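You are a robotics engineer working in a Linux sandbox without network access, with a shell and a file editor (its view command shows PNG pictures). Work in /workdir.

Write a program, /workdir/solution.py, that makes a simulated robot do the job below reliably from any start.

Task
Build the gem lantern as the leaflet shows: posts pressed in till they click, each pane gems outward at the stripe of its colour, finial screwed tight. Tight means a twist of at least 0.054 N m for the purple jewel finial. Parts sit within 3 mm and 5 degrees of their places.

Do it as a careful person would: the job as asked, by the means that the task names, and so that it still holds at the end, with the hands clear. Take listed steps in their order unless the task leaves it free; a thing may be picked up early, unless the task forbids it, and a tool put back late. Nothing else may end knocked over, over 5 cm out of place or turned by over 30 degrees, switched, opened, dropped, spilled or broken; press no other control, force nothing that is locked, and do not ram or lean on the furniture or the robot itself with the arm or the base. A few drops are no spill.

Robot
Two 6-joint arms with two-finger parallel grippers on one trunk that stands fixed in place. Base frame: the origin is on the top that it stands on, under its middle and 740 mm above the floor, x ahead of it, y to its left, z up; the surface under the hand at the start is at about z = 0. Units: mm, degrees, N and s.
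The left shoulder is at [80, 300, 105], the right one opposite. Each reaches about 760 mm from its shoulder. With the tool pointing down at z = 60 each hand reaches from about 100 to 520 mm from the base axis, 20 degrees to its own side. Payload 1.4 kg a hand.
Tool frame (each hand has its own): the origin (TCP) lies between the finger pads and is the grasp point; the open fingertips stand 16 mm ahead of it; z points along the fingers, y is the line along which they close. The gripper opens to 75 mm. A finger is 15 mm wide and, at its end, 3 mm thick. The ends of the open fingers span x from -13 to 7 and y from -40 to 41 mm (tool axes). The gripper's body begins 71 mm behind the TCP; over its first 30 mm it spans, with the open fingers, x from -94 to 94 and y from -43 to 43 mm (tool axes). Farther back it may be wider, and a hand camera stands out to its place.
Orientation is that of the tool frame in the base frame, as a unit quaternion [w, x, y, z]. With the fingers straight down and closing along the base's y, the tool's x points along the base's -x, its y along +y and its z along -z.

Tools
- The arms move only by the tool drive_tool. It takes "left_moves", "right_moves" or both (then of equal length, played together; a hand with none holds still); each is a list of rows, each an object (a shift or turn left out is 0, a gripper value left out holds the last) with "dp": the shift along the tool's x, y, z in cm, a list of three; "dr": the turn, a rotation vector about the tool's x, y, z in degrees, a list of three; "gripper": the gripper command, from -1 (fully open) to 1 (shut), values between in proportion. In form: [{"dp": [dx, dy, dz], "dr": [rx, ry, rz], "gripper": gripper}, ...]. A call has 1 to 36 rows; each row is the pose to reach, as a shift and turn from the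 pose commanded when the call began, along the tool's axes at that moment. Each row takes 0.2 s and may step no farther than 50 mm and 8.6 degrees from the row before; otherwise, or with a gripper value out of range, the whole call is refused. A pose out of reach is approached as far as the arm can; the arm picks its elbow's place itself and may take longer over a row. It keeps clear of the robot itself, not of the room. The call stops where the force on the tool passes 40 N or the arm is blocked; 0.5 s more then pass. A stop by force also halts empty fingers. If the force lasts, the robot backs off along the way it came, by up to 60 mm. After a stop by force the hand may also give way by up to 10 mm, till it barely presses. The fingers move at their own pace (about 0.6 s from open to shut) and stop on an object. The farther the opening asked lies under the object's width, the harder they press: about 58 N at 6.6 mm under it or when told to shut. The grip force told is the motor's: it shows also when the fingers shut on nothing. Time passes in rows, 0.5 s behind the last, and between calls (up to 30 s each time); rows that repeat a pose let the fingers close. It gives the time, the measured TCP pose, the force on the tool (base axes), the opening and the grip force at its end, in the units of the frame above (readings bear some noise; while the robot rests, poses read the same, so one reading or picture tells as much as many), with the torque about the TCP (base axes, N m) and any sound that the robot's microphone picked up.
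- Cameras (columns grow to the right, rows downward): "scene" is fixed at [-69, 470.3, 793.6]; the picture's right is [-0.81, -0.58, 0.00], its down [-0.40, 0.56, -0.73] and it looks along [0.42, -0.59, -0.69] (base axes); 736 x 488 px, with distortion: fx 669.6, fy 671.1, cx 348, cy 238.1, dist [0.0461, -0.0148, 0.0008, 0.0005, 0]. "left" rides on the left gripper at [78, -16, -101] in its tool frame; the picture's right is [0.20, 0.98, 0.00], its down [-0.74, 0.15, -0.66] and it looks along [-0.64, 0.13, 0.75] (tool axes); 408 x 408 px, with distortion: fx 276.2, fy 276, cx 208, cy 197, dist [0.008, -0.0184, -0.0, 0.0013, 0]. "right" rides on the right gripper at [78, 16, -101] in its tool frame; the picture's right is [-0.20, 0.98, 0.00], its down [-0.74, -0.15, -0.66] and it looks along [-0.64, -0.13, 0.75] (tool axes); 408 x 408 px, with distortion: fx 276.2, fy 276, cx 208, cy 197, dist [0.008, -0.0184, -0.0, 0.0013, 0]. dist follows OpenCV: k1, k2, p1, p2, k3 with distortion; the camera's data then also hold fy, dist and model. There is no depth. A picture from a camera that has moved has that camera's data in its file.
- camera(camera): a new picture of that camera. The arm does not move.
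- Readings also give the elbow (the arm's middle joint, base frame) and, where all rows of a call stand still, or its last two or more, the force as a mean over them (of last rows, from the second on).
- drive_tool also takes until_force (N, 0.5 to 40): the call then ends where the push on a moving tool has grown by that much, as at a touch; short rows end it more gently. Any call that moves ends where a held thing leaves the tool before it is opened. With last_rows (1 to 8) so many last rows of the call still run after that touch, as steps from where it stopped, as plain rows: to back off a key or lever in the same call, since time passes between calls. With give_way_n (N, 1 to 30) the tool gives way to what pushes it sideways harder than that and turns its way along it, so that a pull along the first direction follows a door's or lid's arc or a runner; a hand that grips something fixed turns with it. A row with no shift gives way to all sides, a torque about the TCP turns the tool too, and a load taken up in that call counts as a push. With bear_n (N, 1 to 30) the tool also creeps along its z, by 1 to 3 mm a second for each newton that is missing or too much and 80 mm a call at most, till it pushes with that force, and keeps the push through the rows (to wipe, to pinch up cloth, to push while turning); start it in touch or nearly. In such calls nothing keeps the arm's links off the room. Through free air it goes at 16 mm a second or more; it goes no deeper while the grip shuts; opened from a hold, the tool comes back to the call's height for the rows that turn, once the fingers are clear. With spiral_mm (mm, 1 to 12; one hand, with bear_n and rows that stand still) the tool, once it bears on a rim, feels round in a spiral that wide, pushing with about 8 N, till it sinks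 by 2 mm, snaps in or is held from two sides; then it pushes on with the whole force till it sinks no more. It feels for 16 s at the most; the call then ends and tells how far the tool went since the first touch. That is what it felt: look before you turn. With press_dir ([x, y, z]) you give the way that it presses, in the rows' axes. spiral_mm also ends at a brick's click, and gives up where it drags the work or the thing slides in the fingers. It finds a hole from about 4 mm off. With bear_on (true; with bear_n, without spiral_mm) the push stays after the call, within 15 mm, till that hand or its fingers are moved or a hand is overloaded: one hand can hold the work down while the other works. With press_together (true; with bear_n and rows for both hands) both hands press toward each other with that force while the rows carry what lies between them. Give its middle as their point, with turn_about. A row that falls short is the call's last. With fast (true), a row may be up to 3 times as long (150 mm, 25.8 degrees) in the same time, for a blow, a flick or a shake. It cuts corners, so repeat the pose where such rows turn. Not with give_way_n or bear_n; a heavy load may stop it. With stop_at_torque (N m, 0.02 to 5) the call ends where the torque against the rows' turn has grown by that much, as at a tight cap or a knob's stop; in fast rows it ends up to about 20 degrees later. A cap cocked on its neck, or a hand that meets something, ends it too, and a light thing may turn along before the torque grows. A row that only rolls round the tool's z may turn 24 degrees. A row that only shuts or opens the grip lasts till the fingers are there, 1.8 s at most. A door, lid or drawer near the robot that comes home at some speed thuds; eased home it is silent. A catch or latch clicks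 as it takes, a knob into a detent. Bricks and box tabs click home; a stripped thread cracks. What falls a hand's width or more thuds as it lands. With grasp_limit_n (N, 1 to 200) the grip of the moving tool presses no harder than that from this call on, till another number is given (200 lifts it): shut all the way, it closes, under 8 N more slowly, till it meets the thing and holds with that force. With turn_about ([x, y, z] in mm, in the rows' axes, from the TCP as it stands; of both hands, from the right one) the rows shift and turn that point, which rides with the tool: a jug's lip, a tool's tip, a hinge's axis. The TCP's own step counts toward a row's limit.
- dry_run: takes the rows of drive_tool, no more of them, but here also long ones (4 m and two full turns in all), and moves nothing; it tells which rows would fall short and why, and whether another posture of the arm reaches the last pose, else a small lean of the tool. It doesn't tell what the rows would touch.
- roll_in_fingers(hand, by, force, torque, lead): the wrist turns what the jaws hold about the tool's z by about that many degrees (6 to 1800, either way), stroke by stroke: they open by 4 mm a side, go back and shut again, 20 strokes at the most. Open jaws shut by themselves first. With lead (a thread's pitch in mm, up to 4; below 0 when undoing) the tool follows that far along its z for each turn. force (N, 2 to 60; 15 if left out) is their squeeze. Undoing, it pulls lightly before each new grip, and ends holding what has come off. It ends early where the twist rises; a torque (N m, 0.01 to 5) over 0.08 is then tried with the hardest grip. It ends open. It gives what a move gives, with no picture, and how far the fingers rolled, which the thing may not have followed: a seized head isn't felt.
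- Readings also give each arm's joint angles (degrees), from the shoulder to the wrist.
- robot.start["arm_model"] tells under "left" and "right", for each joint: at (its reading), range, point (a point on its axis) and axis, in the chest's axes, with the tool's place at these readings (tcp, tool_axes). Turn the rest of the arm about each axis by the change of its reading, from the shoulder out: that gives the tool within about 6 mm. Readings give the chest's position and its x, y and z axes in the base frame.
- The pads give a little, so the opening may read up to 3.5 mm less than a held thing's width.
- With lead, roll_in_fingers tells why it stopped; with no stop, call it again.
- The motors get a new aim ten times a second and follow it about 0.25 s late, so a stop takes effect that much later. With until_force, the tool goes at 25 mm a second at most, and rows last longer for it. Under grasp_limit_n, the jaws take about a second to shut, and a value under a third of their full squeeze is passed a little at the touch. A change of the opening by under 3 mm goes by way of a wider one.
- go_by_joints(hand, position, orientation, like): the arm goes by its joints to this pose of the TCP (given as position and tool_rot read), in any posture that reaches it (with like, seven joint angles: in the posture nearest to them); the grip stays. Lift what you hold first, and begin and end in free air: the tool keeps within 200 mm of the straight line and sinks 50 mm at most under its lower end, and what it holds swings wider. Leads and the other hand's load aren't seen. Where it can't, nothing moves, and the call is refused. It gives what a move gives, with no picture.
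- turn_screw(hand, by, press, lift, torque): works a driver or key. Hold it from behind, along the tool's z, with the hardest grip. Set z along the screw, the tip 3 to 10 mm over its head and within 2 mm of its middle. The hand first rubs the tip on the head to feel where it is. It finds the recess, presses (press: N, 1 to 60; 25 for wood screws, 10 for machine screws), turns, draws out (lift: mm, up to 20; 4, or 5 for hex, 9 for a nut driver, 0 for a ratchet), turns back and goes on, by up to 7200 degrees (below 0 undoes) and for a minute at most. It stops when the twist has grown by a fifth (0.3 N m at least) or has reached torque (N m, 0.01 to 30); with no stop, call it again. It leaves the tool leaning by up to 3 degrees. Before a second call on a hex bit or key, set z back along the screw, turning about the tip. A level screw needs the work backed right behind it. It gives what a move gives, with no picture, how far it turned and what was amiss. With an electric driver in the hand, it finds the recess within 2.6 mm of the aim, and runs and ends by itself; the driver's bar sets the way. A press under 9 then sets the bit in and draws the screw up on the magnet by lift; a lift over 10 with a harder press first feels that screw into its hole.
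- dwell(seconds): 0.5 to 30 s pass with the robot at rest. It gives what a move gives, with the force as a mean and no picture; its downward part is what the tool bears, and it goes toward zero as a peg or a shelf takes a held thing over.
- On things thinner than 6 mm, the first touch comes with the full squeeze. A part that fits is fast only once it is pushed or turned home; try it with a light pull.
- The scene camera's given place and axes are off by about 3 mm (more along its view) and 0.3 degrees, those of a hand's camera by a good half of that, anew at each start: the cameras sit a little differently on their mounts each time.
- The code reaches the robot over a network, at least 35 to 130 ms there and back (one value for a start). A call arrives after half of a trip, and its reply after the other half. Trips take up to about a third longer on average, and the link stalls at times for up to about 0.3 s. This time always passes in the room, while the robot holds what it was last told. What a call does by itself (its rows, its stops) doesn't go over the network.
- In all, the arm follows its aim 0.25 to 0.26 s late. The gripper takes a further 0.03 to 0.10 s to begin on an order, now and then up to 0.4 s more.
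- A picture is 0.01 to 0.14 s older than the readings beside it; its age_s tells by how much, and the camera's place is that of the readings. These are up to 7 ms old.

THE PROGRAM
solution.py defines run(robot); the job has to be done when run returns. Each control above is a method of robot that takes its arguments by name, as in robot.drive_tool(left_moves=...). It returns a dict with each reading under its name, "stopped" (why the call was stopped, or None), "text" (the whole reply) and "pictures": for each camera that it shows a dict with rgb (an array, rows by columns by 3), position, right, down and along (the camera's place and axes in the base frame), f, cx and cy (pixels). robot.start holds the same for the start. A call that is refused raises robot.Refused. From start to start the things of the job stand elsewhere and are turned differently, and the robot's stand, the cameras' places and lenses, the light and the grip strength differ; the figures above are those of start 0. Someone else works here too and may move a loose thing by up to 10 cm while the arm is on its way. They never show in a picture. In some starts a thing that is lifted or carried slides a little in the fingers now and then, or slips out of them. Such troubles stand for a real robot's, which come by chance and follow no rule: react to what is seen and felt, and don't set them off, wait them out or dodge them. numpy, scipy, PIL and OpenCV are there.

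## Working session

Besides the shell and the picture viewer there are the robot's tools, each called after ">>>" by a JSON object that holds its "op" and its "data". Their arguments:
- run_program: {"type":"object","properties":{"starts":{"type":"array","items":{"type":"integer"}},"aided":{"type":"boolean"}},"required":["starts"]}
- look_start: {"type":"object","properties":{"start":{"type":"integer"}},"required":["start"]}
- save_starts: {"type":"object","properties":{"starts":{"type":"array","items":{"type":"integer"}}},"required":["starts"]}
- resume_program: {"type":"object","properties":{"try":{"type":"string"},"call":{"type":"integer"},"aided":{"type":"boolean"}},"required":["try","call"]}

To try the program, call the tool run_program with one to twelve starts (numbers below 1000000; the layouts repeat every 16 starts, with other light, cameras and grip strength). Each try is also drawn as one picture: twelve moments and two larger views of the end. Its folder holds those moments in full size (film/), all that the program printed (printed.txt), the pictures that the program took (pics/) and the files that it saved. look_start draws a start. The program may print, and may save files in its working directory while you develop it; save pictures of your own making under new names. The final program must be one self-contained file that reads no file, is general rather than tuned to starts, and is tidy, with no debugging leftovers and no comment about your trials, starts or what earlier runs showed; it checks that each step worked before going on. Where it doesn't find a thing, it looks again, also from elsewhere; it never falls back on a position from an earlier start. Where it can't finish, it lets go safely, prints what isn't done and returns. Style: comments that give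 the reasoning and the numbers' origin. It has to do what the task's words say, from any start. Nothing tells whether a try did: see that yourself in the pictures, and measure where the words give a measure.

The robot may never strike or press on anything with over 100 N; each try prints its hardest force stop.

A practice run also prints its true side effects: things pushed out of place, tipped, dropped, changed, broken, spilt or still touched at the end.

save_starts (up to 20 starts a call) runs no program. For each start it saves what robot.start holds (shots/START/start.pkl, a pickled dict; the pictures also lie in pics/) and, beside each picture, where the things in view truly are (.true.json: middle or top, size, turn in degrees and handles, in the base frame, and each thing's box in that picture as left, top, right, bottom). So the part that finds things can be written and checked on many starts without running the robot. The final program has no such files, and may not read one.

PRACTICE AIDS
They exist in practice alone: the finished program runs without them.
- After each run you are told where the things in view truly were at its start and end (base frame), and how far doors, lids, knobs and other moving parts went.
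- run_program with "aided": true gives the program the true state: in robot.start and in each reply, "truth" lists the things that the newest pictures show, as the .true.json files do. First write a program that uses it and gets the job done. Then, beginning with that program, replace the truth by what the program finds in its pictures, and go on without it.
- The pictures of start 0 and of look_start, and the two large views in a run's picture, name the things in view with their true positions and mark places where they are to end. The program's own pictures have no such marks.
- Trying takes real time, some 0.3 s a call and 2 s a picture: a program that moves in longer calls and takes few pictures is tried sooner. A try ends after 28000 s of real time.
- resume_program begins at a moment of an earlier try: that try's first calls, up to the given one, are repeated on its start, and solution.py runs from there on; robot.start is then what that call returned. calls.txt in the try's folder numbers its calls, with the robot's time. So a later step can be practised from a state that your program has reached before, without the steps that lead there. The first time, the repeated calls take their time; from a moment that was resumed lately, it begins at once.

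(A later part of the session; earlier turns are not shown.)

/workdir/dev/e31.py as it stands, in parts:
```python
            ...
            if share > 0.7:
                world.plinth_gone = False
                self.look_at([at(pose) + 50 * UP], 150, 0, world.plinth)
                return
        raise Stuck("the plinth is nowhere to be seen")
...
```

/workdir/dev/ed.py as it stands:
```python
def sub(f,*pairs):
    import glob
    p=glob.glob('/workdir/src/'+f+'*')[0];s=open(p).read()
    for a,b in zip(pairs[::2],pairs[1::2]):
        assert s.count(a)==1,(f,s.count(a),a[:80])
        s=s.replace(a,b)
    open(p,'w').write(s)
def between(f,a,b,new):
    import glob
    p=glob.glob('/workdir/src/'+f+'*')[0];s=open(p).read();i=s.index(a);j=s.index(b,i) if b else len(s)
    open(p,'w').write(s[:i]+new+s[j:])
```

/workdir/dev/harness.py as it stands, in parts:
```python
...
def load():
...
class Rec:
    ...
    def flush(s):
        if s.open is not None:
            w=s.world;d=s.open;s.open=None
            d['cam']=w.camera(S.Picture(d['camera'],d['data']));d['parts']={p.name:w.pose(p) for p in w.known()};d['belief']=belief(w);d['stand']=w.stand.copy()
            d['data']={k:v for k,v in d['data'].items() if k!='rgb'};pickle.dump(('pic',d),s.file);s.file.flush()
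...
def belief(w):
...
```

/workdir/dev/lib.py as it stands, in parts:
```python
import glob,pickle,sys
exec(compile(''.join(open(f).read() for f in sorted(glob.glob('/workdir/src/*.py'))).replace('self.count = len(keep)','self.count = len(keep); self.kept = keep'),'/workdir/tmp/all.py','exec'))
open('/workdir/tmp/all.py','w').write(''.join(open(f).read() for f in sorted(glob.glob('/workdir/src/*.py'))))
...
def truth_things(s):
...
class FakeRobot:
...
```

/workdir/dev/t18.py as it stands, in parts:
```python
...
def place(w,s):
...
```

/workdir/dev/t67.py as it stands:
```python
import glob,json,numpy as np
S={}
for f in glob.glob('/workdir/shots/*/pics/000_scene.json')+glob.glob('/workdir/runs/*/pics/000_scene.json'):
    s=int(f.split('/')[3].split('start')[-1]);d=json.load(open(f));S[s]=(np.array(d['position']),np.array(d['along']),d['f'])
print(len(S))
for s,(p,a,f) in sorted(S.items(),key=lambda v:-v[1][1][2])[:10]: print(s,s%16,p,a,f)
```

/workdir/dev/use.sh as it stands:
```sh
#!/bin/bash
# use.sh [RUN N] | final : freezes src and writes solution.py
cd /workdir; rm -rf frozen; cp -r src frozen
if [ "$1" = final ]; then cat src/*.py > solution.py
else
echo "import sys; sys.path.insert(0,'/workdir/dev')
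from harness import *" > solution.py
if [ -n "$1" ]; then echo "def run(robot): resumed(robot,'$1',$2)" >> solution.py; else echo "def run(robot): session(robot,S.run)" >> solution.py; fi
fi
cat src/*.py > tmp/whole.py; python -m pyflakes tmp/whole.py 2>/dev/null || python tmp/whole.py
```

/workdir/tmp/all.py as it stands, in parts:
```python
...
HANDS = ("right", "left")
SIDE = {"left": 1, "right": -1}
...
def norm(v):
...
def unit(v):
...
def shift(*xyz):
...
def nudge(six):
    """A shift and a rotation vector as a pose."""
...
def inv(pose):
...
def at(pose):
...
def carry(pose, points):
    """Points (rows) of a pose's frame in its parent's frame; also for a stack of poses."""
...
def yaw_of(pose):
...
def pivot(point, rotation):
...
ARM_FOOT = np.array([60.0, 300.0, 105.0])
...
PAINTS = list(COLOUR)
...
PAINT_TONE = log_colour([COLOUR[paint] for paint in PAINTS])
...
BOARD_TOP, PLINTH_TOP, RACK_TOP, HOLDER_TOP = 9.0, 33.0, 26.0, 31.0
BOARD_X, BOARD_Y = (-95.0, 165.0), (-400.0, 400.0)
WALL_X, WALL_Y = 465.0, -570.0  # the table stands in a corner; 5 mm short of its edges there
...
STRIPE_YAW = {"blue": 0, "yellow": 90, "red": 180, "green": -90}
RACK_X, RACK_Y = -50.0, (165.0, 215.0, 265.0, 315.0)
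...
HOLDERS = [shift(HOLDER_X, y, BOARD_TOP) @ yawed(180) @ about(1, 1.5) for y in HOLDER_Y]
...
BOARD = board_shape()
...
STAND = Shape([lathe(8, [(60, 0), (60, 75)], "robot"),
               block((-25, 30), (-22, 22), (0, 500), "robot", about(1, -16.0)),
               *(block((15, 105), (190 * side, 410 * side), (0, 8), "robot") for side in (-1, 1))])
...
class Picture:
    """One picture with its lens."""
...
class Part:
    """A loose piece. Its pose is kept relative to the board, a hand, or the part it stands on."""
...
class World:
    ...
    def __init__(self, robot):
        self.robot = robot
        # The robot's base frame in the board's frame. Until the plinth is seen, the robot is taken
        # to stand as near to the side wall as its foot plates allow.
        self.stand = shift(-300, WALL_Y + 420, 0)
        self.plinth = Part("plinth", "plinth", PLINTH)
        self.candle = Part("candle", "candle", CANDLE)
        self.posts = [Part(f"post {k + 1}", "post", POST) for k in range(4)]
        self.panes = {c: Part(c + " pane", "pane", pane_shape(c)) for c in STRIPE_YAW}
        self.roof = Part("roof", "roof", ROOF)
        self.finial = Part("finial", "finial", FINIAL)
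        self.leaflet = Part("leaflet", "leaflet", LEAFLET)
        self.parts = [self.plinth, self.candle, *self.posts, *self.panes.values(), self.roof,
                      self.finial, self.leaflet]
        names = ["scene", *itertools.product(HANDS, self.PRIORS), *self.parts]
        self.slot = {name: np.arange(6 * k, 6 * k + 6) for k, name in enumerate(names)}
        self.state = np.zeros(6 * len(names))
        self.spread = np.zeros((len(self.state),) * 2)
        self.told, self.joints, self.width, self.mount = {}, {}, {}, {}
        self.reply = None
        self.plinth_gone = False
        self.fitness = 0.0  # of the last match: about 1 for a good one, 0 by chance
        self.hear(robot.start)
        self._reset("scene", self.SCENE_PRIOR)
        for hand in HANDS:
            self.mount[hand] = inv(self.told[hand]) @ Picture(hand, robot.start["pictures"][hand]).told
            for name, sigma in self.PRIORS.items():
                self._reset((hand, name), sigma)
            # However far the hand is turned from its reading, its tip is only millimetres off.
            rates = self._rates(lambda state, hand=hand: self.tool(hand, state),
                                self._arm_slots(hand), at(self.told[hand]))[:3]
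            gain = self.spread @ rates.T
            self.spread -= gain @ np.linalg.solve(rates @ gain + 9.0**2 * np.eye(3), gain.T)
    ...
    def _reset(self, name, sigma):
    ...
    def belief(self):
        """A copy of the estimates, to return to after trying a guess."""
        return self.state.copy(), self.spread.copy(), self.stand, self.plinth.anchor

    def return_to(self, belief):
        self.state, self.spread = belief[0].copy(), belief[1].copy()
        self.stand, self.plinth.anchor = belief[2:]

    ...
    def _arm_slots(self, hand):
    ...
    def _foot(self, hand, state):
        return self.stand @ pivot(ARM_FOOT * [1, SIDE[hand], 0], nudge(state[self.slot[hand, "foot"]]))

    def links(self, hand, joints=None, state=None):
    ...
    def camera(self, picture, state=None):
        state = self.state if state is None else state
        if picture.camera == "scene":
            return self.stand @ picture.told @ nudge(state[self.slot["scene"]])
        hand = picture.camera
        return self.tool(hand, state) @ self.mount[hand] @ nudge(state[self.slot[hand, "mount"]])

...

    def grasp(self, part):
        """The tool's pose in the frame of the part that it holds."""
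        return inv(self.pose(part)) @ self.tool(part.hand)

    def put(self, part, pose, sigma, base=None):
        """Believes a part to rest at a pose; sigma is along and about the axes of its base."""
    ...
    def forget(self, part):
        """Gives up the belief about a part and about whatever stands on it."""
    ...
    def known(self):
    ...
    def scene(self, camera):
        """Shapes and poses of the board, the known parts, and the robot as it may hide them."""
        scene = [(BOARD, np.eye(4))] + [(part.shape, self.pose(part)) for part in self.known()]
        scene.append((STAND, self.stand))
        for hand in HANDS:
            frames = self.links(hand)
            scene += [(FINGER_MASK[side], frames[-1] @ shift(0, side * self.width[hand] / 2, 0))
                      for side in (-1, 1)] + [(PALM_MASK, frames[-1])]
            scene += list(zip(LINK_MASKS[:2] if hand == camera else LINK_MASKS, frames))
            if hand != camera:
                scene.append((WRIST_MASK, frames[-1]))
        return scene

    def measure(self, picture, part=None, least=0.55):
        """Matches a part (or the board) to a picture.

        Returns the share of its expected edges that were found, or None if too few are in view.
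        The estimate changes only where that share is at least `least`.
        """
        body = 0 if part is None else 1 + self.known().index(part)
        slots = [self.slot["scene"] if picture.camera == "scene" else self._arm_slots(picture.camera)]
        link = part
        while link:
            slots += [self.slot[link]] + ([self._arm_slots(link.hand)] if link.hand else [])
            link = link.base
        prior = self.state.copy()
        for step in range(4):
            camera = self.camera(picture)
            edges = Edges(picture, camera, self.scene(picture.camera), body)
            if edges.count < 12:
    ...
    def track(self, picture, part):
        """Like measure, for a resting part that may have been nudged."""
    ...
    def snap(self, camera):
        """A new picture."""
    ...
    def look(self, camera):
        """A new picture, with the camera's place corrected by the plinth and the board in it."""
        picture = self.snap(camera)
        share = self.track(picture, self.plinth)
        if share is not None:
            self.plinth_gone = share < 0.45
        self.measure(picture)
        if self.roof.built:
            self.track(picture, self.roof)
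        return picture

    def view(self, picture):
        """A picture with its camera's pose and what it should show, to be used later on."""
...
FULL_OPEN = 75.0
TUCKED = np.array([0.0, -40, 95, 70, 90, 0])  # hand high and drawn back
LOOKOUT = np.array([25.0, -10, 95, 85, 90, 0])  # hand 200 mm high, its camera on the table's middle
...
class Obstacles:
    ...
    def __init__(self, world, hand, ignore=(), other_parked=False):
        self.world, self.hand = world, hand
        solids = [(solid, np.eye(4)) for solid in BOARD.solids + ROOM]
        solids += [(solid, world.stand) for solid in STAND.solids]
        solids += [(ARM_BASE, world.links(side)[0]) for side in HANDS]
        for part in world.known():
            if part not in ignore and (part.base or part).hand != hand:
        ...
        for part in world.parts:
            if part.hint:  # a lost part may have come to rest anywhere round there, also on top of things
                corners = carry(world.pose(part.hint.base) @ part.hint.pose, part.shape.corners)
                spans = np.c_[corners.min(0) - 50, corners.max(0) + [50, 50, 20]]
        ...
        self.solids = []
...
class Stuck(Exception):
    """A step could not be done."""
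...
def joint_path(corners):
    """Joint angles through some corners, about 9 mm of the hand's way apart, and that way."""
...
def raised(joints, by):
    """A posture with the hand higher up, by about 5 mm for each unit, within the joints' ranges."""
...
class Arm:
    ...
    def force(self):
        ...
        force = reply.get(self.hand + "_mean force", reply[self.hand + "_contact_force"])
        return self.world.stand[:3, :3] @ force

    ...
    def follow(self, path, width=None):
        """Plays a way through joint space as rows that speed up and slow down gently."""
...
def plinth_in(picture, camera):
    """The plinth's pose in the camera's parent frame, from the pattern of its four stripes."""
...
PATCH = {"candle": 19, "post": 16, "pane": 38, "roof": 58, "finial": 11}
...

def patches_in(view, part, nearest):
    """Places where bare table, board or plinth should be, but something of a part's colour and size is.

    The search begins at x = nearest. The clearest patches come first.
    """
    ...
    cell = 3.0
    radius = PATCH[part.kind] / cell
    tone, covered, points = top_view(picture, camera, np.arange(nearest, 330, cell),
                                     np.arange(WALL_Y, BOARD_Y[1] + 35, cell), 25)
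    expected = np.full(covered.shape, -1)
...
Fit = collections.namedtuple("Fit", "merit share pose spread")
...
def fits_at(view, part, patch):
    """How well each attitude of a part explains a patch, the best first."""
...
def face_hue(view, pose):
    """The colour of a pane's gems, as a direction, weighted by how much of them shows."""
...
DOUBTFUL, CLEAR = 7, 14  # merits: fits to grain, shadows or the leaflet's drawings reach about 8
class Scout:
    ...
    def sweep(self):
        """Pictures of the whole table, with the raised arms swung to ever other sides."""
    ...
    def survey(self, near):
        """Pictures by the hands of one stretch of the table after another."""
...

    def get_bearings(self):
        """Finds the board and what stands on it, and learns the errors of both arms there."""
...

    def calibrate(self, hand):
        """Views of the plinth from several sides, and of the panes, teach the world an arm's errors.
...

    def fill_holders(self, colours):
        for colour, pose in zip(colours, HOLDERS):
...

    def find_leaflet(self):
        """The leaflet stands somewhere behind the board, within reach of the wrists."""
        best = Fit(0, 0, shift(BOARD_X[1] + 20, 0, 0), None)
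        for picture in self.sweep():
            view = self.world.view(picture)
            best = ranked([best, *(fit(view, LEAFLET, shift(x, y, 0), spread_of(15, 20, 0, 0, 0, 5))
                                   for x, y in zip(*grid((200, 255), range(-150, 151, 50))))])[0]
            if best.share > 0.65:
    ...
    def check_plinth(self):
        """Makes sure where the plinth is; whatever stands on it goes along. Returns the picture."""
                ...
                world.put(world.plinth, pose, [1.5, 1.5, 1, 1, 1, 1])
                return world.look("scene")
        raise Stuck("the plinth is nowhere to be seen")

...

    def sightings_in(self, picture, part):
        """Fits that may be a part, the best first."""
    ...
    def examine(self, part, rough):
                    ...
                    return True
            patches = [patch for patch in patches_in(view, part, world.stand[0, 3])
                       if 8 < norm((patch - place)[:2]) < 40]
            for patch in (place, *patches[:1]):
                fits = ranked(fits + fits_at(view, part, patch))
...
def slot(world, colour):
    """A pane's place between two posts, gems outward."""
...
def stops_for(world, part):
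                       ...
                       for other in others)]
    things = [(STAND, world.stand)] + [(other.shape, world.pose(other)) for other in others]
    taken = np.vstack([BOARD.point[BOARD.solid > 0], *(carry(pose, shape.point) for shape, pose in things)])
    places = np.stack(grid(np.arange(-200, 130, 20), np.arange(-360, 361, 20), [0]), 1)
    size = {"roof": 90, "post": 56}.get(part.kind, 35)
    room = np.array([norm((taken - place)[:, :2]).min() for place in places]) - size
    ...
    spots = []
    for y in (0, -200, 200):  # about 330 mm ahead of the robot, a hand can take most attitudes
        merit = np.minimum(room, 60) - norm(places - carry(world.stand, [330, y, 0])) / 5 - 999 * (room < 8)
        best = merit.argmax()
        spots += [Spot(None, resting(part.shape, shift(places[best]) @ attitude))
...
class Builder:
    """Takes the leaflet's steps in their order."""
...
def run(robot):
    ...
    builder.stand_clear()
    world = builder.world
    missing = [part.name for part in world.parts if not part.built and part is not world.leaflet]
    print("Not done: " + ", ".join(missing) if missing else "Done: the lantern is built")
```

```bash
cd /workdir/dev && cp -r ../src ../tmp/src_040 && cat > e63.py <<'E'
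from ed import *
import re,glob
sub('40','''        # The robot's base frame in the board's frame. Until the plinth is seen, the robot is taken
        # to stand as near to the side wall as its foot plates allow.
        self.stand = shift(-300, WALL_Y + 420, 0)
''','','''        self.parts = [self.plinth, self.candle, *self.posts, *self.panes.values(), self.roof,
                      self.finial, self.leaflet]
''','''        self.stand = Part("stand", "stand", STAND)  # its frame is the robot's base frame
        self.kit = [self.plinth, self.candle, *self.posts, *self.panes.values(), self.roof, self.finial]
        self.parts = [*self.kit, self.leaflet, self.stand]
''','''        self.plinth_gone = False
''','''        self.plinth_gone = False
        self.plinth_hidden = False  # from the scene camera, wherever the arms are
''','''        self._reset("scene", self.SCENE_PRIOR)
''','''        # Until the board is seen, the robot is taken to be as near to the side wall as it can stand.
        self.put(self.stand, shift(-300, WALL_Y + 420, 0), np.zeros(6))
        self._reset("scene", self.SCENE_PRIOR)
''','self.spread.copy(), self.stand, self.plinth.anchor','self.spread.copy(), self.stand.anchor, self.plinth.anchor',
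'self.stand, self.plinth.anchor = belief','self.stand.anchor, self.plinth.anchor = belief',
'''        return self.stand @ pivot(ARM_FOOT * [1, SIDE[hand], 0], nudge(state[self.slot[hand, "foot"]]))
''','''        own = nudge(state[self.slot[hand, "foot"]])
        return self.pose(self.stand, state) @ pivot(ARM_FOOT * [1, SIDE[hand], 0], own)
''','return self.stand @ picture.told @','return self.pose(self.stand, state) @ picture.told @',
'''        scene.append((STAND, self.stand))
''','','''        slots = [self.slot["scene"] if picture.camera == "scene" else self._arm_slots(picture.camera)]
''','''        slots = [self.slot[self.stand],
                 self.slot["scene"] if picture.camera == "scene" else self._arm_slots(picture.camera)]
''','''        share = self.track(picture, self.plinth)
        if share is not None:
''','''        share = None if camera == "scene" and self.plinth_hidden else self.track(picture, self.plinth)
        if share is not None:
''','''    def grasp(self, part):
''','''    def place(self, spot):
        """The pose of a part that rests at a spot."""
        return self.pose(spot.base) @ spot.pose

    def grasp(self, part):
''')
sub('50','''        solids += [(solid, world.stand) for solid in STAND.solids]
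''','')
sub('60','self.world.stand[:3, :3] @ force','self.world.pose(self.world.stand)[:3, :3] @ force')
sub('80','''    things = [(STAND, world.stand)] + [(other.shape, world.pose(other)) for other in others]
    taken = np.vstack([BOARD.point[BOARD.solid > 0], *(carry(pose, shape.point) for shape, pose in things)])
''','''    taken = np.vstack([BOARD.point[BOARD.solid > 0],
                       *(carry(world.pose(other), other.shape.point) for other in others)])
''','''    for y in (0, -200, 200):  # about 330 mm ahead of the robot, a hand can take most attitudes
        merit = np.minimum(room, 60) - norm(places - carry(world.stand, [330, y, 0])) / 5 - 999 * (room < 8)
''','''    # About 330 mm ahead of the robot, a hand can take most attitudes.
    for handy in carry(world.pose(world.stand), [[330, y, 0] for y in (0, -200, 200)]):
        merit = np.minimum(room, 60) - norm(places - handy) / 5 - 999 * (room < 8)
''')
sub('95','''    world = builder.world
    missing = [part.name for part in world.parts if not part.built and part is not world.leaflet]
''','''    missing = [part.name for part in builder.world.kit if not part.built]
''')
s=open(glob.glob('/workdir/src/75*')[0]).read()
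a=s.index('    def get_bearings(self):');b=s.index('    def calibrate(self, hand):')
s=s[:a]+'''    def lookouts(self):
        """A picture of the table by each hand, from high enough to be safe wherever the board is."""
        for hand, arm in self.arms.items():
            arm.follow(joint_path([TUCKED, LOOKOUT])[0])
            yield self.world.snap(hand)
            arm.follow(joint_path([LOOKOUT, TUCKED])[0])

    def get_bearings(self):
        """Finds the board and what stands on it, and learns the errors of both arms there."""
        world = self.world
        self.expect_kit()
        found = self.find_board(Picture("scene", world.robot.start["pictures"]["scene"]))
        for hand, arm in self.arms.items():
            start = world.joints[hand]
            arm.follow(joint_path([start, raised(start, 20), TUCKED])[0], FULL_OPEN)
        if not found:
            # The hands look first: no arm may swing aside before the side wall's place is known.
            found = any(map(self.find_board, self.lookouts()))
            world.plinth_hidden = not any(map(self.find_board, self.sweep()))
            if world.plinth_hidden and not found:
                raise Stuck("the plinth is nowhere to be seen on its board")
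        self.check_plinth()
        world.plinth.built = True
        # Until it is seen, the leaflet is taken to stand as near behind the board as it can.
        world.put(world.leaflet, shift(BOARD_X[1] + 20, 0, 0), np.zeros(6))
        views = [view for hand in HANDS for view in self.calibrate(hand)]
        hues = unit([sum(face_hue(view, pose) for view in views) for pose in HOLDERS])
        self.fill_holders(max(itertools.permutations(STRIPE_YAW), key=lambda colours: np.sum(
            hues * unit([PAINT_TONE[PAINTS.index(colour + " gems"), 1:] for colour in colours]))))
        self.find_leaflet()

    def expect_kit(self):
        """Expects the parts for which the board has places; each is looked at before it is taken."""
        world = self.world
        world.put(world.plinth, shift(0, 0, PLINTH_TOP), [0.3, 0.3, 0, 0, 0, 0.1])
        for post, y in zip(world.posts, RACK_Y):
            world.put(post, shift(RACK_X, y, RACK_TOP), [0.7, 0.7, 0.1, 0.3, 0.3, 1.5])
        self.fill_holders(STRIPE_YAW)

    def fill_holders(self, colours):
        for colour, pose in zip(colours, HOLDERS):
            self.world.put(self.world.panes[colour], pose, [1, 1, 0.1, 0.1, 1.5, 0.7])

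    def find_board(self, picture):
        """Tells whether a picture shows the plinth on its board, and places the robot by them."""
        world = self.world
        rough, before = plinth_in(picture, world.camera(picture)), world.belief()
        if rough is None:
            return False
        stand = world.pose(world.plinth) @ inv(rough) @ world.pose(world.stand)
        world.put(world.stand, stand, [20, 20, 0, 0, 0, 3])
        if all((world.measure(picture, part) or 0) > 0.65 for part in (world.plinth, None)):
            return True
        world.return_to(before)
        return False

'''+s[b:]
a=s.rindex('    def fill_holders(self, colours):');b=s.index('    def find_leaflet(self):')
s=s[:a]+s[b:]
open(glob.glob('/workdir/src/75*')[0],'w').write(s)
sub('75','''        best = Fit(0, 0, shift(BOARD_X[1] + 20, 0, 0), None)
''','''        best = Fit(DOUBTFUL, 0, self.world.pose(self.world.leaflet), None)
        self.world.forget(self.world.leaflet)
''','''        for picture in self.sweep():
            before, tries = world.belief(), []
''','''        for picture in self.survey(at(last)) if world.plinth_hidden else self.sweep():
            before, tries = world.belief(), []
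''','''                return world.look("scene")
        raise''','''                world.plinth_gone = False
                return world.look("scene")
        raise''','''        view = self.world.view(picture)
        fits = [fits_at(view, part, patch)[0] for patch in patches_in(view, part, self.world.stand[0, 3])]
''','''        view = self.world.view(picture)
        fits = [fits_at(view, part, patch)[0] for patch in self.patches_in(view, part)]
''','''            patches = [patch for patch in patches_in(view, part, world.stand[0, 3])
                       if 8 < norm((patch - place)[:2]) < 40]
''','''            patches = [patch for patch in self.patches_in(view, part) if 8 < norm((patch - place)[:2]) < 40]
''','''    def sightings_in(self''','''    def patches_in(self, view, part):
        return patches_in(view, part, at(self.world.pose(self.world.stand))[0])

    def sightings_in(self''')
for f in glob.glob('/workdir/src/*.py'):
    s=open(f).read()
    if '40_' in f: continue
    t=re.sub(r'world\.pose\(([\w.]+)\.base\) @ \1\.pose',r'world.place(\1)',s)
    if t!=s: open(f,'w').write(t);print(f,s.count('.base) @')-t.count('.base) @'))
E
python e63.py; grep -n "\.base) @" ../src/*.py; grep -n "stand" harness.py lib.py | cut -c1-120; ls t4*.py t5*.py; grep -l find_board t*.py
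```

```text
/workdir/src/50_room.py 1
/workdir/src/80_plan.py 2
/workdir/src/85_handle.py 5
/workdir/src/75_scout.py 1
/workdir/src/95_run.py 1
../src/40_world.py:152:        return self.pose(spot.base) @ spot.pose
harness.py:26:            d['cam']=w.camera(S.Picture(d['camera'],d['data']));d['parts']={p.name:w.pose(p) for p in w.kn
harness.py:53:    return dict(state=w.state.copy(),spread=w.spread.astype(np.float64),stand=w.stand.copy(),mount=dict(w.
harness.py:56:    w.state=b['state'].copy();w.spread=b['spread'].copy();w.stand=b['stand'].copy();w.mount=dict(b['mount'
lib.py:94:    w.state=b['state'].copy();w.spread=b['spread'].copy();w.stand=b['stand'].copy();w.mount=dict(b['mount']);w
lib.py:102:    O=[t for t in T if 'plinth' in t['name']][0]['centre'];w.stand=shift(-O[0],-O[1],0)
lib.py:107:    w.put(w.leaflet,w.stand@shift(t[0]['centre'][:2],0)@yawed(t[0]['yaw']+90)@shift(-96,0,0) if t else shift(
t4.py
t40.py
t41.py
t42.py
t43.py
t44.py
t45.py
t46.py
t47.py
t48.py
t49.py
t5.py
t50.py
t51.py
t52.py
t32.py
t49.py
```

```bash
cd /workdir/dev && cat > e64.py <<'E'
from ed import *
sub('75','''    def patches_in(self, view, part):
        return patches_in(view, part, at(self.world.pose(self.world.stand))[0])

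''','','for patch in self.patches_in(view, part)]','for patch in patches_in(view, part)]','in self.patches_in(view, part) if','in patches_in(view, part) if')
sub('70','def patches_in(view, part, nearest):','def patches_in(view, part):','The search begins at x = nearest. The clearest','Only the table ahead of the robot is searched. The clearest','''    radius = PATCH[part.kind] / cell
''','''    radius = PATCH[part.kind] / cell
    nearest = at(dict(scene)[STAND])[0]
''')
E
python e64.py
sed -i "s/;d\['stand'\]=w.stand.copy()//; s/stand=w.stand.copy(),//; s/w.stand=b\['stand'\].copy();//" harness.py lib.py
sed -i "s/w.stand=shift(-O\[0\],-O\[1\],0)/w.put(w.stand,shift(-O[0],-O[1],0),[0]*6)/; s/w.stand@shift/w.pose(w.stand)@shift/" lib.py
cat > t69.py <<'E'
from lib import *
from multiprocessing import Pool
def one(s):
    st=pickle.load(open(f'/workdir/shots/{s}/start.pkl','rb'));B=Builder(FakeRobot(st));w=B.world
    B.scout.expect_kit();ok=B.scout.find_board(Picture('scene',st['pictures']['scene']))
    O=[t for t in truth_things(s) if 'plinth' in t['name']][0]['centre'];P=inv(w.pose(w.stand))
    return s,ok,(at(P)-O)[:2].round(1),round(yaw_of(P),1)
if __name__=='__main__':
    S=sorted(int(d.split('/')[-1]) for d in glob.glob('/workdir/shots/*'))
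    r=Pool(4).map(one,S);print(len(r),'not found',[x[0] for x in r if not x[1]])
    print(sorted([(norm(x[2]),x) for x in r if x[1]],key=lambda v:-v[0])[:4],max(abs(x[3]) for x in r if x[1]))
E
OMP_NUM_THREADS=1 python t69.py; python t67.py; ./use.sh
```

```text
136 not found [4, 11, 203, 207, 209, 223, 234, 237, 244, 245, 282, 291, 373]
[(np.float64(13.884163640637487), (256, True, array([13.1,  4.6]), np.float64(0.3))), (np.float64(10.42928568982555), (10, True, array([ 8.6, -5.9]), np.float64(-0.2))), (np.float64(10.375451797391765), (212, True, array([ 1.9, 10.2]), np.float64(0.0))), (np.float64(10.0), (275, True, array([10.,  0.]), np.float64(-0.1)))] 0.5
210
140 12 [-827.8 1818.2  518.1] [ 0.5396 -0.8258 -0.1637] 669.6
364 12 [-213.3 1129.7  407.6] [ 0.4155 -0.8859 -0.2063] 669.6
291 3 [-194.4 1022.3  451.3] [ 0.4205 -0.8787 -0.226 ] 669.6
237 13 [-470.  1282.3  734. ] [ 0.4833 -0.8015 -0.3522] 669.6
373 5 [-288.2 1024.   630. ] [ 0.4775 -0.7862 -0.3924] 669.6
245 5 [-92.6 741.1 541.7] [ 0.4465 -0.7651 -0.4639] 669.6
68 4 [168.5 925.2 524.4] [ 0.1239 -0.8721 -0.4734] 669.6
219 11 [-599.4  635.6  825. ] [ 0.6444 -0.5928 -0.483 ] 669.6
103 7 [-243.5  483.5  714.5] [ 0.5958 -0.5929 -0.5418] 669.6
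123 11 [-473.6  667.2  935.4] [ 0.5485 -0.6155 -0.566 ] 669.6
```

>>> {"op": "run_program", "data": {"starts": [140,364,373,237,223,207,282,209], "aided": true}}

```text
start 140: the program ran to its end; ended at 1029 s after 484 calls; force stops 0; side effects: none; picture: runs/042_start140/film.png
truly, at the start (base frame, mm): battery candle middle [227.0, 153.0, 38.0], turned -175.0 degrees; blue gem pane middle [403.0, 355.0, 58.0], turned -90.0 degrees; yellow gem pane middle [403.0, 235.0, 58.0], turned -90.0 degrees; green gem pane middle [403.0, -145.0, 58.0], turned -90.0 degrees; red gem pane middle [403.0, -265.0, 58.0], turned -90.0 degrees; black lantern roof middle [260.0, -177.0, 40.0], turned -79.0 degrees; grooved corner post middle [260.0, 360.0, 70.0], turned -90.0 degrees; grooved corner post middle [260.0, 310.0, 70.0], turned -90.0 degrees; grooved corner post middle [260.0, 260.0, 70.0], turned -90.0 degrees; grooved corner post middle [260.0, 210.0, 70.0], turned -90.0 degrees; purple jewel finial middle [310.0, -366.0, 16.0], turned -127.0 degrees; lantern project board middle [345.0, 45.0, 16.0], turned -90.0 degrees; black lantern plinth middle [310.0, 45.0, 21.0], turned -90.0 degrees; pink t-shirt middle [314.0, 585.0, 36.0], its own corners (two of the hem, then the upper outer ends) [[307.0, 649.0, 5.0], [294.0, 617.0, 6.0], [333.0, 507.0, 5.0], [282.0, 663.0, 6.0]], the middle of its top edge [346.0, 644.0, 37.0], 20% lying open; white washing basket middle [415.0, 590.0, 30.0], turned -90.0 degrees; gem lantern leaflet middle [630.0, -14.0, 133.0], turned -88.0 degrees
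truly, at the end (base frame, mm): yellow gem pane middle [310.0, 92.0, 82.0], turned 180.0 degrees; red gem pane middle [264.0, 46.0, 82.0], turned -91.0 degrees; black lantern roof middle [310.0, 45.0, 156.0], turned -1.0 degrees; grooved corner post middle [265.0, 90.0, 77.0], turned -90.0 degrees; grooved corner post middle [355.0, 90.0, 77.0], turned -91.0 degrees; grooved corner post middle [264.0, 0.0, 77.0], turned -180.0 degrees; purple jewel finial middle [310.0, 45.0, 195.0], turned 37.0 degrees; pink t-shirt middle [314.0, 585.0, 36.0], its own corners (two of the hem, then the upper outer ends) [[307.0, 649.0, 5.0], [294.0, 617.0, 6.0], [333.0, 507.0, 5.0], [282.0, 663.0, 6.0]], the middle of its top edge [346.0, 644.0, 37.0], 20% lying open; white washing basket middle [415.0, 590.0, 30.0], turned -90.0 degrees
347 Lost the finial; looking for it
482 The finial bears a twist of 0.21 N m
484 Done: the lantern is built
calls 484 real 1303 cpu 71

start 364: the program ran to its end; ended at 939 s after 446 calls; force stops 0; side effects: none; picture: runs/042_start364/film.png
truly, at the start (base frame, mm): battery candle middle [227.0, 153.0, 38.0], turned -175.0 degrees; blue gem pane middle [403.0, 355.0, 58.0], turned -90.0 degrees; yellow gem pane middle [403.0, 235.0, 58.0], turned -90.0 degrees; green gem pane middle [403.0, -145.0, 58.0], turned -90.0 degrees; red gem pane middle [403.0, -265.0, 58.0], turned -90.0 degrees; black lantern roof middle [260.0, -177.0, 40.0], turned -79.0 degrees; grooved corner post middle [260.0, 360.0, 70.0], turned -90.0 degrees; grooved corner post middle [260.0, 310.0, 70.0], turned -90.0 degrees; grooved corner post middle [260.0, 260.0, 70.0], turned -90.0 degrees; grooved corner post middle [260.0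, 210.0, 70.0], turned -90.0 degrees; purple jewel finial middle [310.0, -366.0, 16.0], turned -127.0 degrees; lantern project board middle [345.0, 45.0, 16.0], turned -90.0 degrees; black lantern plinth middle [310.0, 45.0, 21.0], turned -90.0 degrees; pink t-shirt middle [314.0, 585.0, 36.0], its own corners (two of the hem, then the upper outer ends) [[307.0, 649.0, 5.0], [294.0, 617.0, 6.0], [333.0, 507.0, 5.0], [282.0, 663.0, 6.0]], the middle of its top edge [346.0, 644.0, 37.0], 20% lying open; white washing basket middle [415.0, 590.0, 30.0], turned -90.0 degrees; gem lantern leaflet middle [630.0, -14.0, 133.0], turned -88.0 degrees
truly, at the end (base frame, mm): yellow gem pane middle [309.0, 91.0, 82.0], turned -180.0 degrees; red gem pane middle [263.0, 45.0, 82.0], turned -90.0 degrees; black lantern roof middle [309.0, 45.0, 156.0], turned -90.0 degrees; grooved corner post middle [264.0, 90.0, 77.0], turned -89.0 degrees; grooved corner post middle [354.0, 90.0, 77.0], turned -90.0 degrees; grooved corner post middle [265.0, 0.0, 77.0], turned 180.0 degrees; purple jewel finial middle [309.0, 45.0, 195.0], turned 51.0 degrees; pink t-shirt middle [314.0, 585.0, 36.0], its own corners (two of the hem, then the upper outer ends) [[307.0, 649.0, 5.0], [294.0, 617.0, 6.0], [333.0, 507.0, 5.0], [282.0, 663.0, 6.0]], the middle of its top edge [346.0, 644.0, 37.0], 20% lying open; white washing basket middle [415.0, 590.0, 30.0], turned -90.0 degrees
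444 The finial bears a twist of 0.14 N m
446 Done: the lantern is built
calls 446 real 1122 cpu 61

start 373: the program ran to its end; ended at 1057 s after 503 calls; force stops 0; side effects: none; picture: runs/042_start373/film.png
truly, at the start (base frame, mm): battery candle middle [300.0, -109.0, 38.0], turned 178.0 degrees; blue gem pane middle [403.0, 355.0, 58.0], turned -90.0 degrees; yellow gem pane middle [403.0, 235.0, 58.0], turned -90.0 degrees; green gem pane middle [403.0, -145.0, 58.0], turned -90.0 degrees; red gem pane middle [403.0, -265.0, 58.0], turned -90.0 degrees; black lantern roof middle [277.0, -227.0, 40.0], turned 93.0 degrees; grooved corner post middle [260.0, 360.0, 70.0], turned -90.0 degrees; grooved corner post middle [260.0, 310.0, 70.0], turned -90.0 degrees; grooved corner post middle [260.0, 260.0, 70.0], turned -90.0 degrees; grooved corner post middle [260.0, 210.0, 70.0], turned -90.0 degrees; purple jewel finial middle [314.0, -338.0, 25.0], turned -116.0 degrees; lantern project board middle [345.0, 45.0, 16.0], turned -90.0 degrees; black lantern plinth middle [310.0, 45.0, 21.0], turned -90.0 degrees; white washing basket middle [415.0, 590.0, 30.0], turned -90.0 degrees; pink t-shirt middle [314.0, 585.0, 36.0], its own corners (two of the hem, then the upper outer ends) [[307.0, 649.0, 5.0], [294.0, 617.0, 6.0], [333.0, 507.0, 5.0], [282.0, 663.0, 6.0]], the middle of its top edge [346.0, 644.0, 37.0], 20% lying open; gem lantern leaflet middle [614.0, 45.0, 133.0], turned -86.0 degrees
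truly, at the end (base frame, mm): yellow gem pane middle [310.0, 92.0, 82.0], turned -180.0 degrees; red gem pane middle [264.0, 45.0, 82.0], turned -91.0 degrees; black lantern roof middle [310.0, 45.0, 156.0], turned -1.0 degrees; grooved corner post middle [265.0, 90.0, 77.0], turned 180.0 degrees; grooved corner post middle [355.0, 90.0, 77.0], turned -91.0 degrees; grooved corner post middle [265.0, 0.0, 77.0], turned 180.0 degrees; purple jewel finial middle [310.0, 45.0, 195.0], turned 35.0 degrees; pink t-shirt middle [314.0, 585.0, 36.0], its own corners (two of the hem, then the upper outer ends) [[307.0, 649.0, 5.0], [294.0, 617.0, 6.0], [333.0, 507.0, 5.0], [282.0, 663.0, 6.0]], the middle of its top edge [346.0, 644.0, 37.0], 20% lying open; white washing basket middle [415.0, 590.0, 30.0], turned -90.0 degrees
344 Lost the roof; looking for it
501 The finial bears a twist of 0.13 N m
503 Done: the lantern is built
calls 503 real 1331 cpu 79

start 237: the program ran to its end; ended at 1032 s after 479 calls; force stops 0; side effects: none; picture: runs/042_start237/film.png
truly, at the start (base frame, mm): battery candle middle [234.0, -187.0, 38.0], turned 142.0 degrees; blue gem pane middle [403.0, 255.0, 58.0], turned -90.0 degrees; yellow gem pane middle [403.0, 135.0, 58.0], turned -90.0 degrees; green gem pane middle [403.0, -245.0, 58.0], turned -90.0 degrees; red gem pane middle [403.0, -365.0, 58.0], turned -90.0 degrees; black lantern roof middle [239.0, -346.0, 40.0], turned 17.0 degrees; grooved corner post middle [260.0, 260.0, 70.0], turned -90.0 degrees; grooved corner post middle [260.0, 210.0, 70.0], turned -90.0 degrees; grooved corner post middle [260.0, 160.0, 70.0], turned -90.0 degrees; grooved corner post middle [260.0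, 110.0, 70.0], turned -90.0 degrees; purple jewel finial middle [303.0, -501.0, 16.0], turned 171.0 degrees; white washing basket middle [415.0, 490.0, 30.0], turned -90.0 degrees; pink t-shirt middle [314.0, 485.0, 36.0], its own corners (two of the hem, then the upper outer ends) [[307.0, 549.0, 5.0], [294.0, 517.0, 6.0], [333.0, 407.0, 5.0], [282.0, 563.0, 6.0]], the middle of its top edge [346.0, 544.0, 37.0], 20% lying open; yellow t-shirt middle [558.0, 485.0, 36.0], its own corners (two of the hem, then the upper outer ends) [[551.0, 549.0, 5.0], [538.0, 517.0, 6.0], [577.0, 407.0, 5.0], [526.0, 563.0, 6.0]], the middle of its top edge [590.0, 544.0, 37.0], 20% lying open; black lantern plinth middle [310.0, -55.0, 21.0], turned -90.0 degrees; lantern project board middle [345.0, -55.0, 16.0], turned -90.0 degrees
truly, at the end (base frame, mm): blue gem pane middle [356.0, -55.0, 82.0], turned 90.0 degrees; yellow gem pane middle [309.0, -9.0, 82.0], turned 179.0 degrees; green gem pane middle [310.0, -101.0, 82.0], turned 0.0 degrees; red gem pane middle [264.0, -55.0, 82.0], turned -90.0 degrees; black lantern roof middle [310.0, -55.0, 156.0], turned 179.0 degrees; grooved corner post middle [265.0, -10.0, 77.0], turned 180.0 degrees; grooved corner post middle [355.0, -10.0, 77.0], turned -90.0 degrees; grooved corner post middle [265.0, -100.0, 77.0], turned 180.0 degrees; grooved corner post middle [355.0, -100.0, 77.0], turned 0.0 degrees; purple jewel finial middle [310.0, -55.0, 195.0], turned -171.0 degrees; pink t-shirt middle [314.0, 485.0, 36.0], its own corners (two of the hem, then the upper outer ends) [[307.0, 549.0, 5.0], [294.0, 517.0, 6.0], [333.0, 407.0, 5.0], [282.0, 563.0, 6.0]], the middle of its top edge [346.0, 544.0, 37.0], 20% lying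 open; white washing basket middle [415.0, 490.0, 30.0], turned -90.0 degrees; black lantern plinth middle [310.0, -55.0, 21.0], turned -90.0 degrees
477 The finial bears a twist of 0.15 N m
479 Done: the lantern is built
calls 479 real 1225 cpu 73

start 223: the program ran to its end; ended at 927 s after 469 calls; force stops 0; side effects: none; picture: runs/042_start223/film.png
truly, at the start (base frame, mm): battery candle middle [424.0, -312.0, 38.0], turned -104.0 degrees; blue gem pane middle [403.0, 105.0, 58.0], turned -90.0 degrees; yellow gem pane middle [403.0, -15.0, 58.0], turned -90.0 degrees; green gem pane middle [403.0, -395.0, 58.0], turned -90.0 degrees; red gem pane middle [403.0, -515.0, 58.0], turned -90.0 degrees; black lantern roof middle [187.0, -483.0, 38.0], turned 29.0 degrees; grooved corner post middle [260.0, 110.0, 70.0], turned -90.0 degrees; grooved corner post middle [260.0, 60.0, 70.0], turned -90.0 degrees; grooved corner post middle [260.0, 10.0, 70.0], turned -90.0 degrees; grooved corner post middle [260.0, -40.0, 70.0], turned -90.0 degrees; purple jewel finial middle [284.0, -618.0, 16.0], turned 165.0 degrees; white washing basket middle [415.0, 340.0, 30.0], turned -90.0 degrees; pink t-shirt middle [314.0, 335.0, 36.0], its own corners (two of the hem, then the upper outer ends) [[307.0, 399.0, 5.0], [294.0, 367.0, 6.0], [333.0, 257.0, 5.0], [282.0, 413.0, 6.0]], the middle of its top edge [346.0, 394.0, 37.0], 20% lying open; black lantern plinth middle [310.0, -205.0, 21.0], turned -90.0 degrees; lantern project board middle [345.0, -205.0, 16.0], turned -90.0 degrees; yellow t-shirt middle [558.0, 335.0, 36.0], its own corners (two of the hem, then the upper outer ends) [[551.0, 399.0, 5.0], [538.0, 367.0, 6.0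], [577.0, 257.0, 5.0], [526.0, 413.0, 6.0]], the middle of its top edge [590.0, 394.0, 37.0], 20% lying open
truly, at the end (base frame, mm): blue gem pane middle [355.0, -206.0, 82.0], turned 90.0 degrees; red gem pane middle [264.0, -206.0, 82.0], turned -89.0 degrees; black lantern roof middle [310.0, -206.0, 156.0], turned 180.0 degrees; grooved corner post middle [264.0, -161.0, 77.0], turned 0.0 degrees; grooved corner post middle [265.0, -251.0, 77.0], turned -89.0 degrees; grooved corner post middle [355.0, -251.0, 77.0], turned -89.0 degrees; purple jewel finial middle [310.0, -206.0, 195.0], turned -53.0 degrees; pink t-shirt middle [314.0, 335.0, 36.0], its own corners (two of the hem, then the upper outer ends) [[307.0, 399.0, 5.0], [294.0, 367.0, 6.0], [333.0, 257.0, 5.0], [282.0, 413.0, 6.0]], the middle of its top edge [346.0, 394.0, 37.0], 20% lying open; black lantern plinth middle [310.0, -206.0, 21.0], turned -90.0 degrees; white washing basket middle [415.0, 340.0, 30.0], turned -90.0 degrees; lantern project board middle [345.0, -205.0, 16.0], turned -90.0 degrees; yellow t-shirt middle [558.0, 335.0, 36.0], its own corners (two of the hem, then the upper outer ends) [[551.0, 399.0, 5.0], [538.0, 367.0, 6.0], [577.0, 257.0, 5.0], [526.0, 413.0, 6.0]], the middle of its top edge [590.0, 394.0, 37.0], 20% lying open
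467 The finial bears a twist of 0.25 N m
469 Done: the lantern is built
calls 469 real 1194 cpu 57

start 207: the program ran to its end; ended at 954 s after 464 calls; force stops 0; side effects: none; picture: runs/042_start207/film.png
truly, at the start (base frame, mm): battery candle middle [424.0, -312.0, 38.0], turned -104.0 degrees; blue gem pane middle [403.0, 105.0, 58.0], turned -90.0 degrees; yellow gem pane middle [403.0, -15.0, 58.0], turned -90.0 degrees; green gem pane middle [403.0, -395.0, 58.0], turned -90.0 degrees; red gem pane middle [403.0, -515.0, 58.0], turned -90.0 degrees; black lantern roof middle [187.0, -483.0, 38.0], turned 29.0 degrees; grooved corner post middle [260.0, 110.0, 70.0], turned -90.0 degrees; grooved corner post middle [260.0, 60.0, 70.0], turned -90.0 degrees; grooved corner post middle [260.0, 10.0, 70.0], turned -90.0 degrees; grooved corner post middle [260.0, -40.0, 70.0], turned -90.0 degrees; purple jewel finial middle [284.0, -618.0, 16.0], turned 165.0 degrees; white washing basket middle [415.0, 340.0, 30.0], turned -90.0 degrees; pink t-shirt middle [314.0, 335.0, 36.0], its own corners (two of the hem, then the upper outer ends) [[307.0, 399.0, 5.0], [294.0, 367.0, 6.0], [333.0, 257.0, 5.0], [282.0, 413.0, 6.0]], the middle of its top edge [346.0, 394.0, 37.0], 20% lying open; black lantern plinth middle [310.0, -205.0, 21.0], turned -90.0 degrees; lantern project board middle [345.0, -205.0, 16.0], turned -90.0 degrees; yellow t-shirt middle [558.0, 335.0, 36.0], its own corners (two of the hem, then the upper outer ends) [[551.0, 399.0, 5.0], [538.0, 367.0, 6.0], [577.0, 257.0, 5.0], [526.0, 413.0, 6.0]], the middle of its top edge [590.0, 394.0, 37.0], 20% lying open
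truly, at the end (base frame, mm): blue gem pane middle [353.0, -207.0, 82.0], turned 89.0 degrees; green gem pane middle [307.0, -252.0, 82.0], turned -1.0 degrees; black lantern roof middle [307.0, -206.0, 156.0], turned 179.0 degrees; grooved corner post middle [262.0, -160.0, 77.0], turned -1.0 degrees; grooved corner post middle [261.0, -250.0, 77.0], turned -89.0 degrees; grooved corner post middle [351.0, -251.0, 77.0], turned -90.0 degrees; purple jewel finial middle [307.0, -206.0, 195.0], turned -53.0 degrees; pink t-shirt middle [314.0, 335.0, 36.0], its own corners (two of the hem, then the upper outer ends) [[307.0, 399.0, 5.0], [294.0, 367.0, 6.0], [333.0, 257.0, 5.0], [282.0, 413.0, 6.0]], the middle of its top edge [346.0, 394.0, 37.0], 20% lying open; black lantern plinth middle [307.0, -206.0, 21.0], turned -90.0 degrees; white washing basket middle [415.0, 340.0, 30.0], turned -90.0 degrees; lantern project board middle [341.0, -206.0, 16.0], turned -91.0 degrees; yellow t-shirt middle [558.0, 335.0, 36.0], its own corners (two of the hem, then the upper outer ends) [[551.0, 399.0, 5.0], [538.0, 367.0, 6.0], [577.0, 257.0, 5.0], [526.0, 413.0, 6.0]], the middle of its top edge [590.0, 394.0, 37.0], 20% lying open
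462 The finial bears a twist of 0.23 N m
464 Done: the lantern is built
calls 464 real 1180 cpu 57

start 282: the program ran to its end; ended at 998 s after 524 calls; force stops 0; side effects: none; picture: runs/042_start282/film.png
truly, at the start (base frame, mm): battery candle middle [438.0, -303.0, 38.0], turned 157.0 degrees; blue gem pane middle [403.0, 105.0, 58.0], turned -90.0 degrees; yellow gem pane middle [403.0, -15.0, 58.0], turned -90.0 degrees; green gem pane middle [403.0, -395.0, 58.0], turned -90.0 degrees; red gem pane middle [403.0, -515.0, 58.0], turned -90.0 degrees; black lantern roof middle [198.0, -379.0, 38.0], turned -163.0 degrees; grooved corner post middle [260.0, 110.0, 70.0], turned -90.0 degrees; grooved corner post middle [260.0, 60.0, 70.0], turned -90.0 degrees; grooved corner post middle [260.0, 10.0, 70.0], turned -90.0 degrees; grooved corner post middle [260.0, -40.0, 70.0], turned -90.0 degrees; purple jewel finial middle [292.0, -683.0, 13.0], turned -7.0 degrees; white washing basket middle [415.0, 340.0, 30.0], turned -90.0 degrees; pink t-shirt middle [314.0, 335.0, 36.0], its own corners (two of the hem, then the upper outer ends) [[307.0, 399.0, 5.0], [294.0, 367.0, 6.0], [333.0, 257.0, 5.0], [282.0, 413.0, 6.0]], the middle of its top edge [346.0, 394.0, 37.0], 20% lying open; black lantern plinth middle [310.0, -205.0, 21.0], turned -90.0 degrees; lantern project board middle [345.0, -205.0, 16.0], turned -90.0 degrees; yellow t-shirt middle [558.0, 335.0, 36.0], its own corners (two of the hem, then the upper outer ends) [[551.0, 399.0, 5.0], [538.0, 367.0, 6.0], [577.0, 257.0, 5.0], [526.0, 413.0, 6.0]], the middle of its top edge [590.0, 394.0, 37.0], 20% lying open
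truly, at the end (base frame, mm): blue gem pane middle [356.0, -205.0, 82.0], turned 90.0 degrees; red gem pane middle [264.0, -205.0, 82.0], turned -90.0 degrees; black lantern roof middle [310.0, -205.0, 156.0], turned 180.0 degrees; grooved corner post middle [265.0, -161.0, 77.0], turned 180.0 degrees; grooved corner post middle [265.0, -251.0, 77.0], turned -180.0 degrees; grooved corner post middle [355.0, -250.0, 77.0], turned -179.0 degrees; purple jewel finial middle [310.0, -205.0, 195.0], turned -7.0 degrees; pink t-shirt middle [314.0, 335.0, 36.0], its own corners (two of the hem, then the upper outer ends) [[307.0, 399.0, 5.0], [294.0, 367.0, 6.0], [333.0, 257.0, 5.0], [282.0, 413.0, 6.0]], the middle of its top edge [346.0, 394.0, 37.0], 20% lying open; white washing basket middle [415.0, 340.0, 30.0], turned -90.0 degrees; black lantern plinth middle [310.0, -205.0, 21.0], turned -90.0 degrees; lantern project board middle [346.0, -206.0, 16.0], turned -90.0 degrees; yellow t-shirt middle [558.0, 335.0, 36.0], its own corners (two of the hem, then the upper outer ends) [[551.0, 399.0, 5.0], [538.0, 367.0, 6.0], [577.0, 257.0, 5.0], [526.0, 413.0, 6.0]], the middle of its top edge [590.0, 394.0, 37.0], 20% lying open
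522 The finial bears a twist of 0.18 N m
524 Done: the lantern is built
calls 524 real 1249 cpu 67

start 209: the program ran to its end; ended at 1003 s after 550 calls; force stops 0; side effects: none; picture: runs/042_start209/film.png
truly, at the start (base frame, mm): battery candle middle [426.0, -183.0, 38.0], turned 34.0 degrees; blue gem pane middle [403.0, 105.0, 58.0], turned -90.0 degrees; yellow gem pane middle [403.0, -15.0, 58.0], turned -90.0 degrees; green gem pane middle [403.0, -395.0, 58.0], turned -90.0 degrees; red gem pane middle [403.0, -515.0, 58.0], turned -90.0 degrees; black lantern roof middle [164.0, -487.0, 37.0], turned -64.0 degrees; grooved corner post middle [260.0, 110.0, 70.0], turned -90.0 degrees; grooved corner post middle [260.0, 60.0, 70.0], turned -90.0 degrees; grooved corner post middle [260.0, 10.0, 70.0], turned -90.0 degrees; grooved corner post middle [260.0, -40.0, 70.0], turned -90.0 degrees; purple jewel finial middle [307.0, -572.0, 25.0], turned 126.0 degrees; white washing basket middle [415.0, 340.0, 30.0], turned -90.0 degrees; pink t-shirt middle [314.0, 335.0, 36.0], its own corners (two of the hem, then the upper outer ends) [[307.0, 399.0, 5.0], [294.0, 367.0, 6.0], [333.0, 257.0, 5.0], [282.0, 413.0, 6.0]], the middle of its top edge [346.0, 394.0, 37.0], 20% lying open; black lantern plinth middle [310.0, -205.0, 21.0], turned -90.0 degrees; lantern project board middle [345.0, -205.0, 16.0], turned -90.0 degrees; yellow t-shirt middle [558.0, 335.0, 36.0], its own corners (two of the hem, then the upper outer ends) [[551.0, 399.0, 5.0], [538.0, 367.0, 6.0], [577.0, 257.0, 5.0], [526.0, 413.0, 6.0]], the middle of its top edge [590.0, 394.0, 37.0], 20% lying open
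truly, at the end (base frame, mm): blue gem pane middle [355.0, -206.0, 82.0], turned 90.0 degrees; red gem pane middle [264.0, -205.0, 82.0], turned -91.0 degrees; black lantern roof middle [309.0, -205.0, 156.0], turned 89.0 degrees; grooved corner post middle [265.0, -160.0, 77.0], turned -180.0 degrees; grooved corner post middle [264.0, -250.0, 77.0], turned 179.0 degrees; grooved corner post middle [354.0, -251.0, 77.0], turned -179.0 degrees; purple jewel finial middle [309.0, -205.0, 195.0], turned -52.0 degrees; pink t-shirt middle [314.0, 335.0, 36.0], its own corners (two of the hem, then the upper outer ends) [[307.0, 399.0, 5.0], [294.0, 367.0, 6.0], [333.0, 257.0, 5.0], [282.0, 413.0, 6.0]], the middle of its top edge [346.0, 394.0, 37.0], 20% lying open; black lantern plinth middle [309.0, -205.0, 21.0], turned -90.0 degrees; white washing basket middle [415.0, 340.0, 30.0], turned -90.0 degrees; lantern project board middle [345.0, -205.0, 16.0], turned -90.0 degrees
548 The finial bears a twist of 0.17 N m
550 Done: the lantern is built
calls 550 real 1322 cpu 61
```

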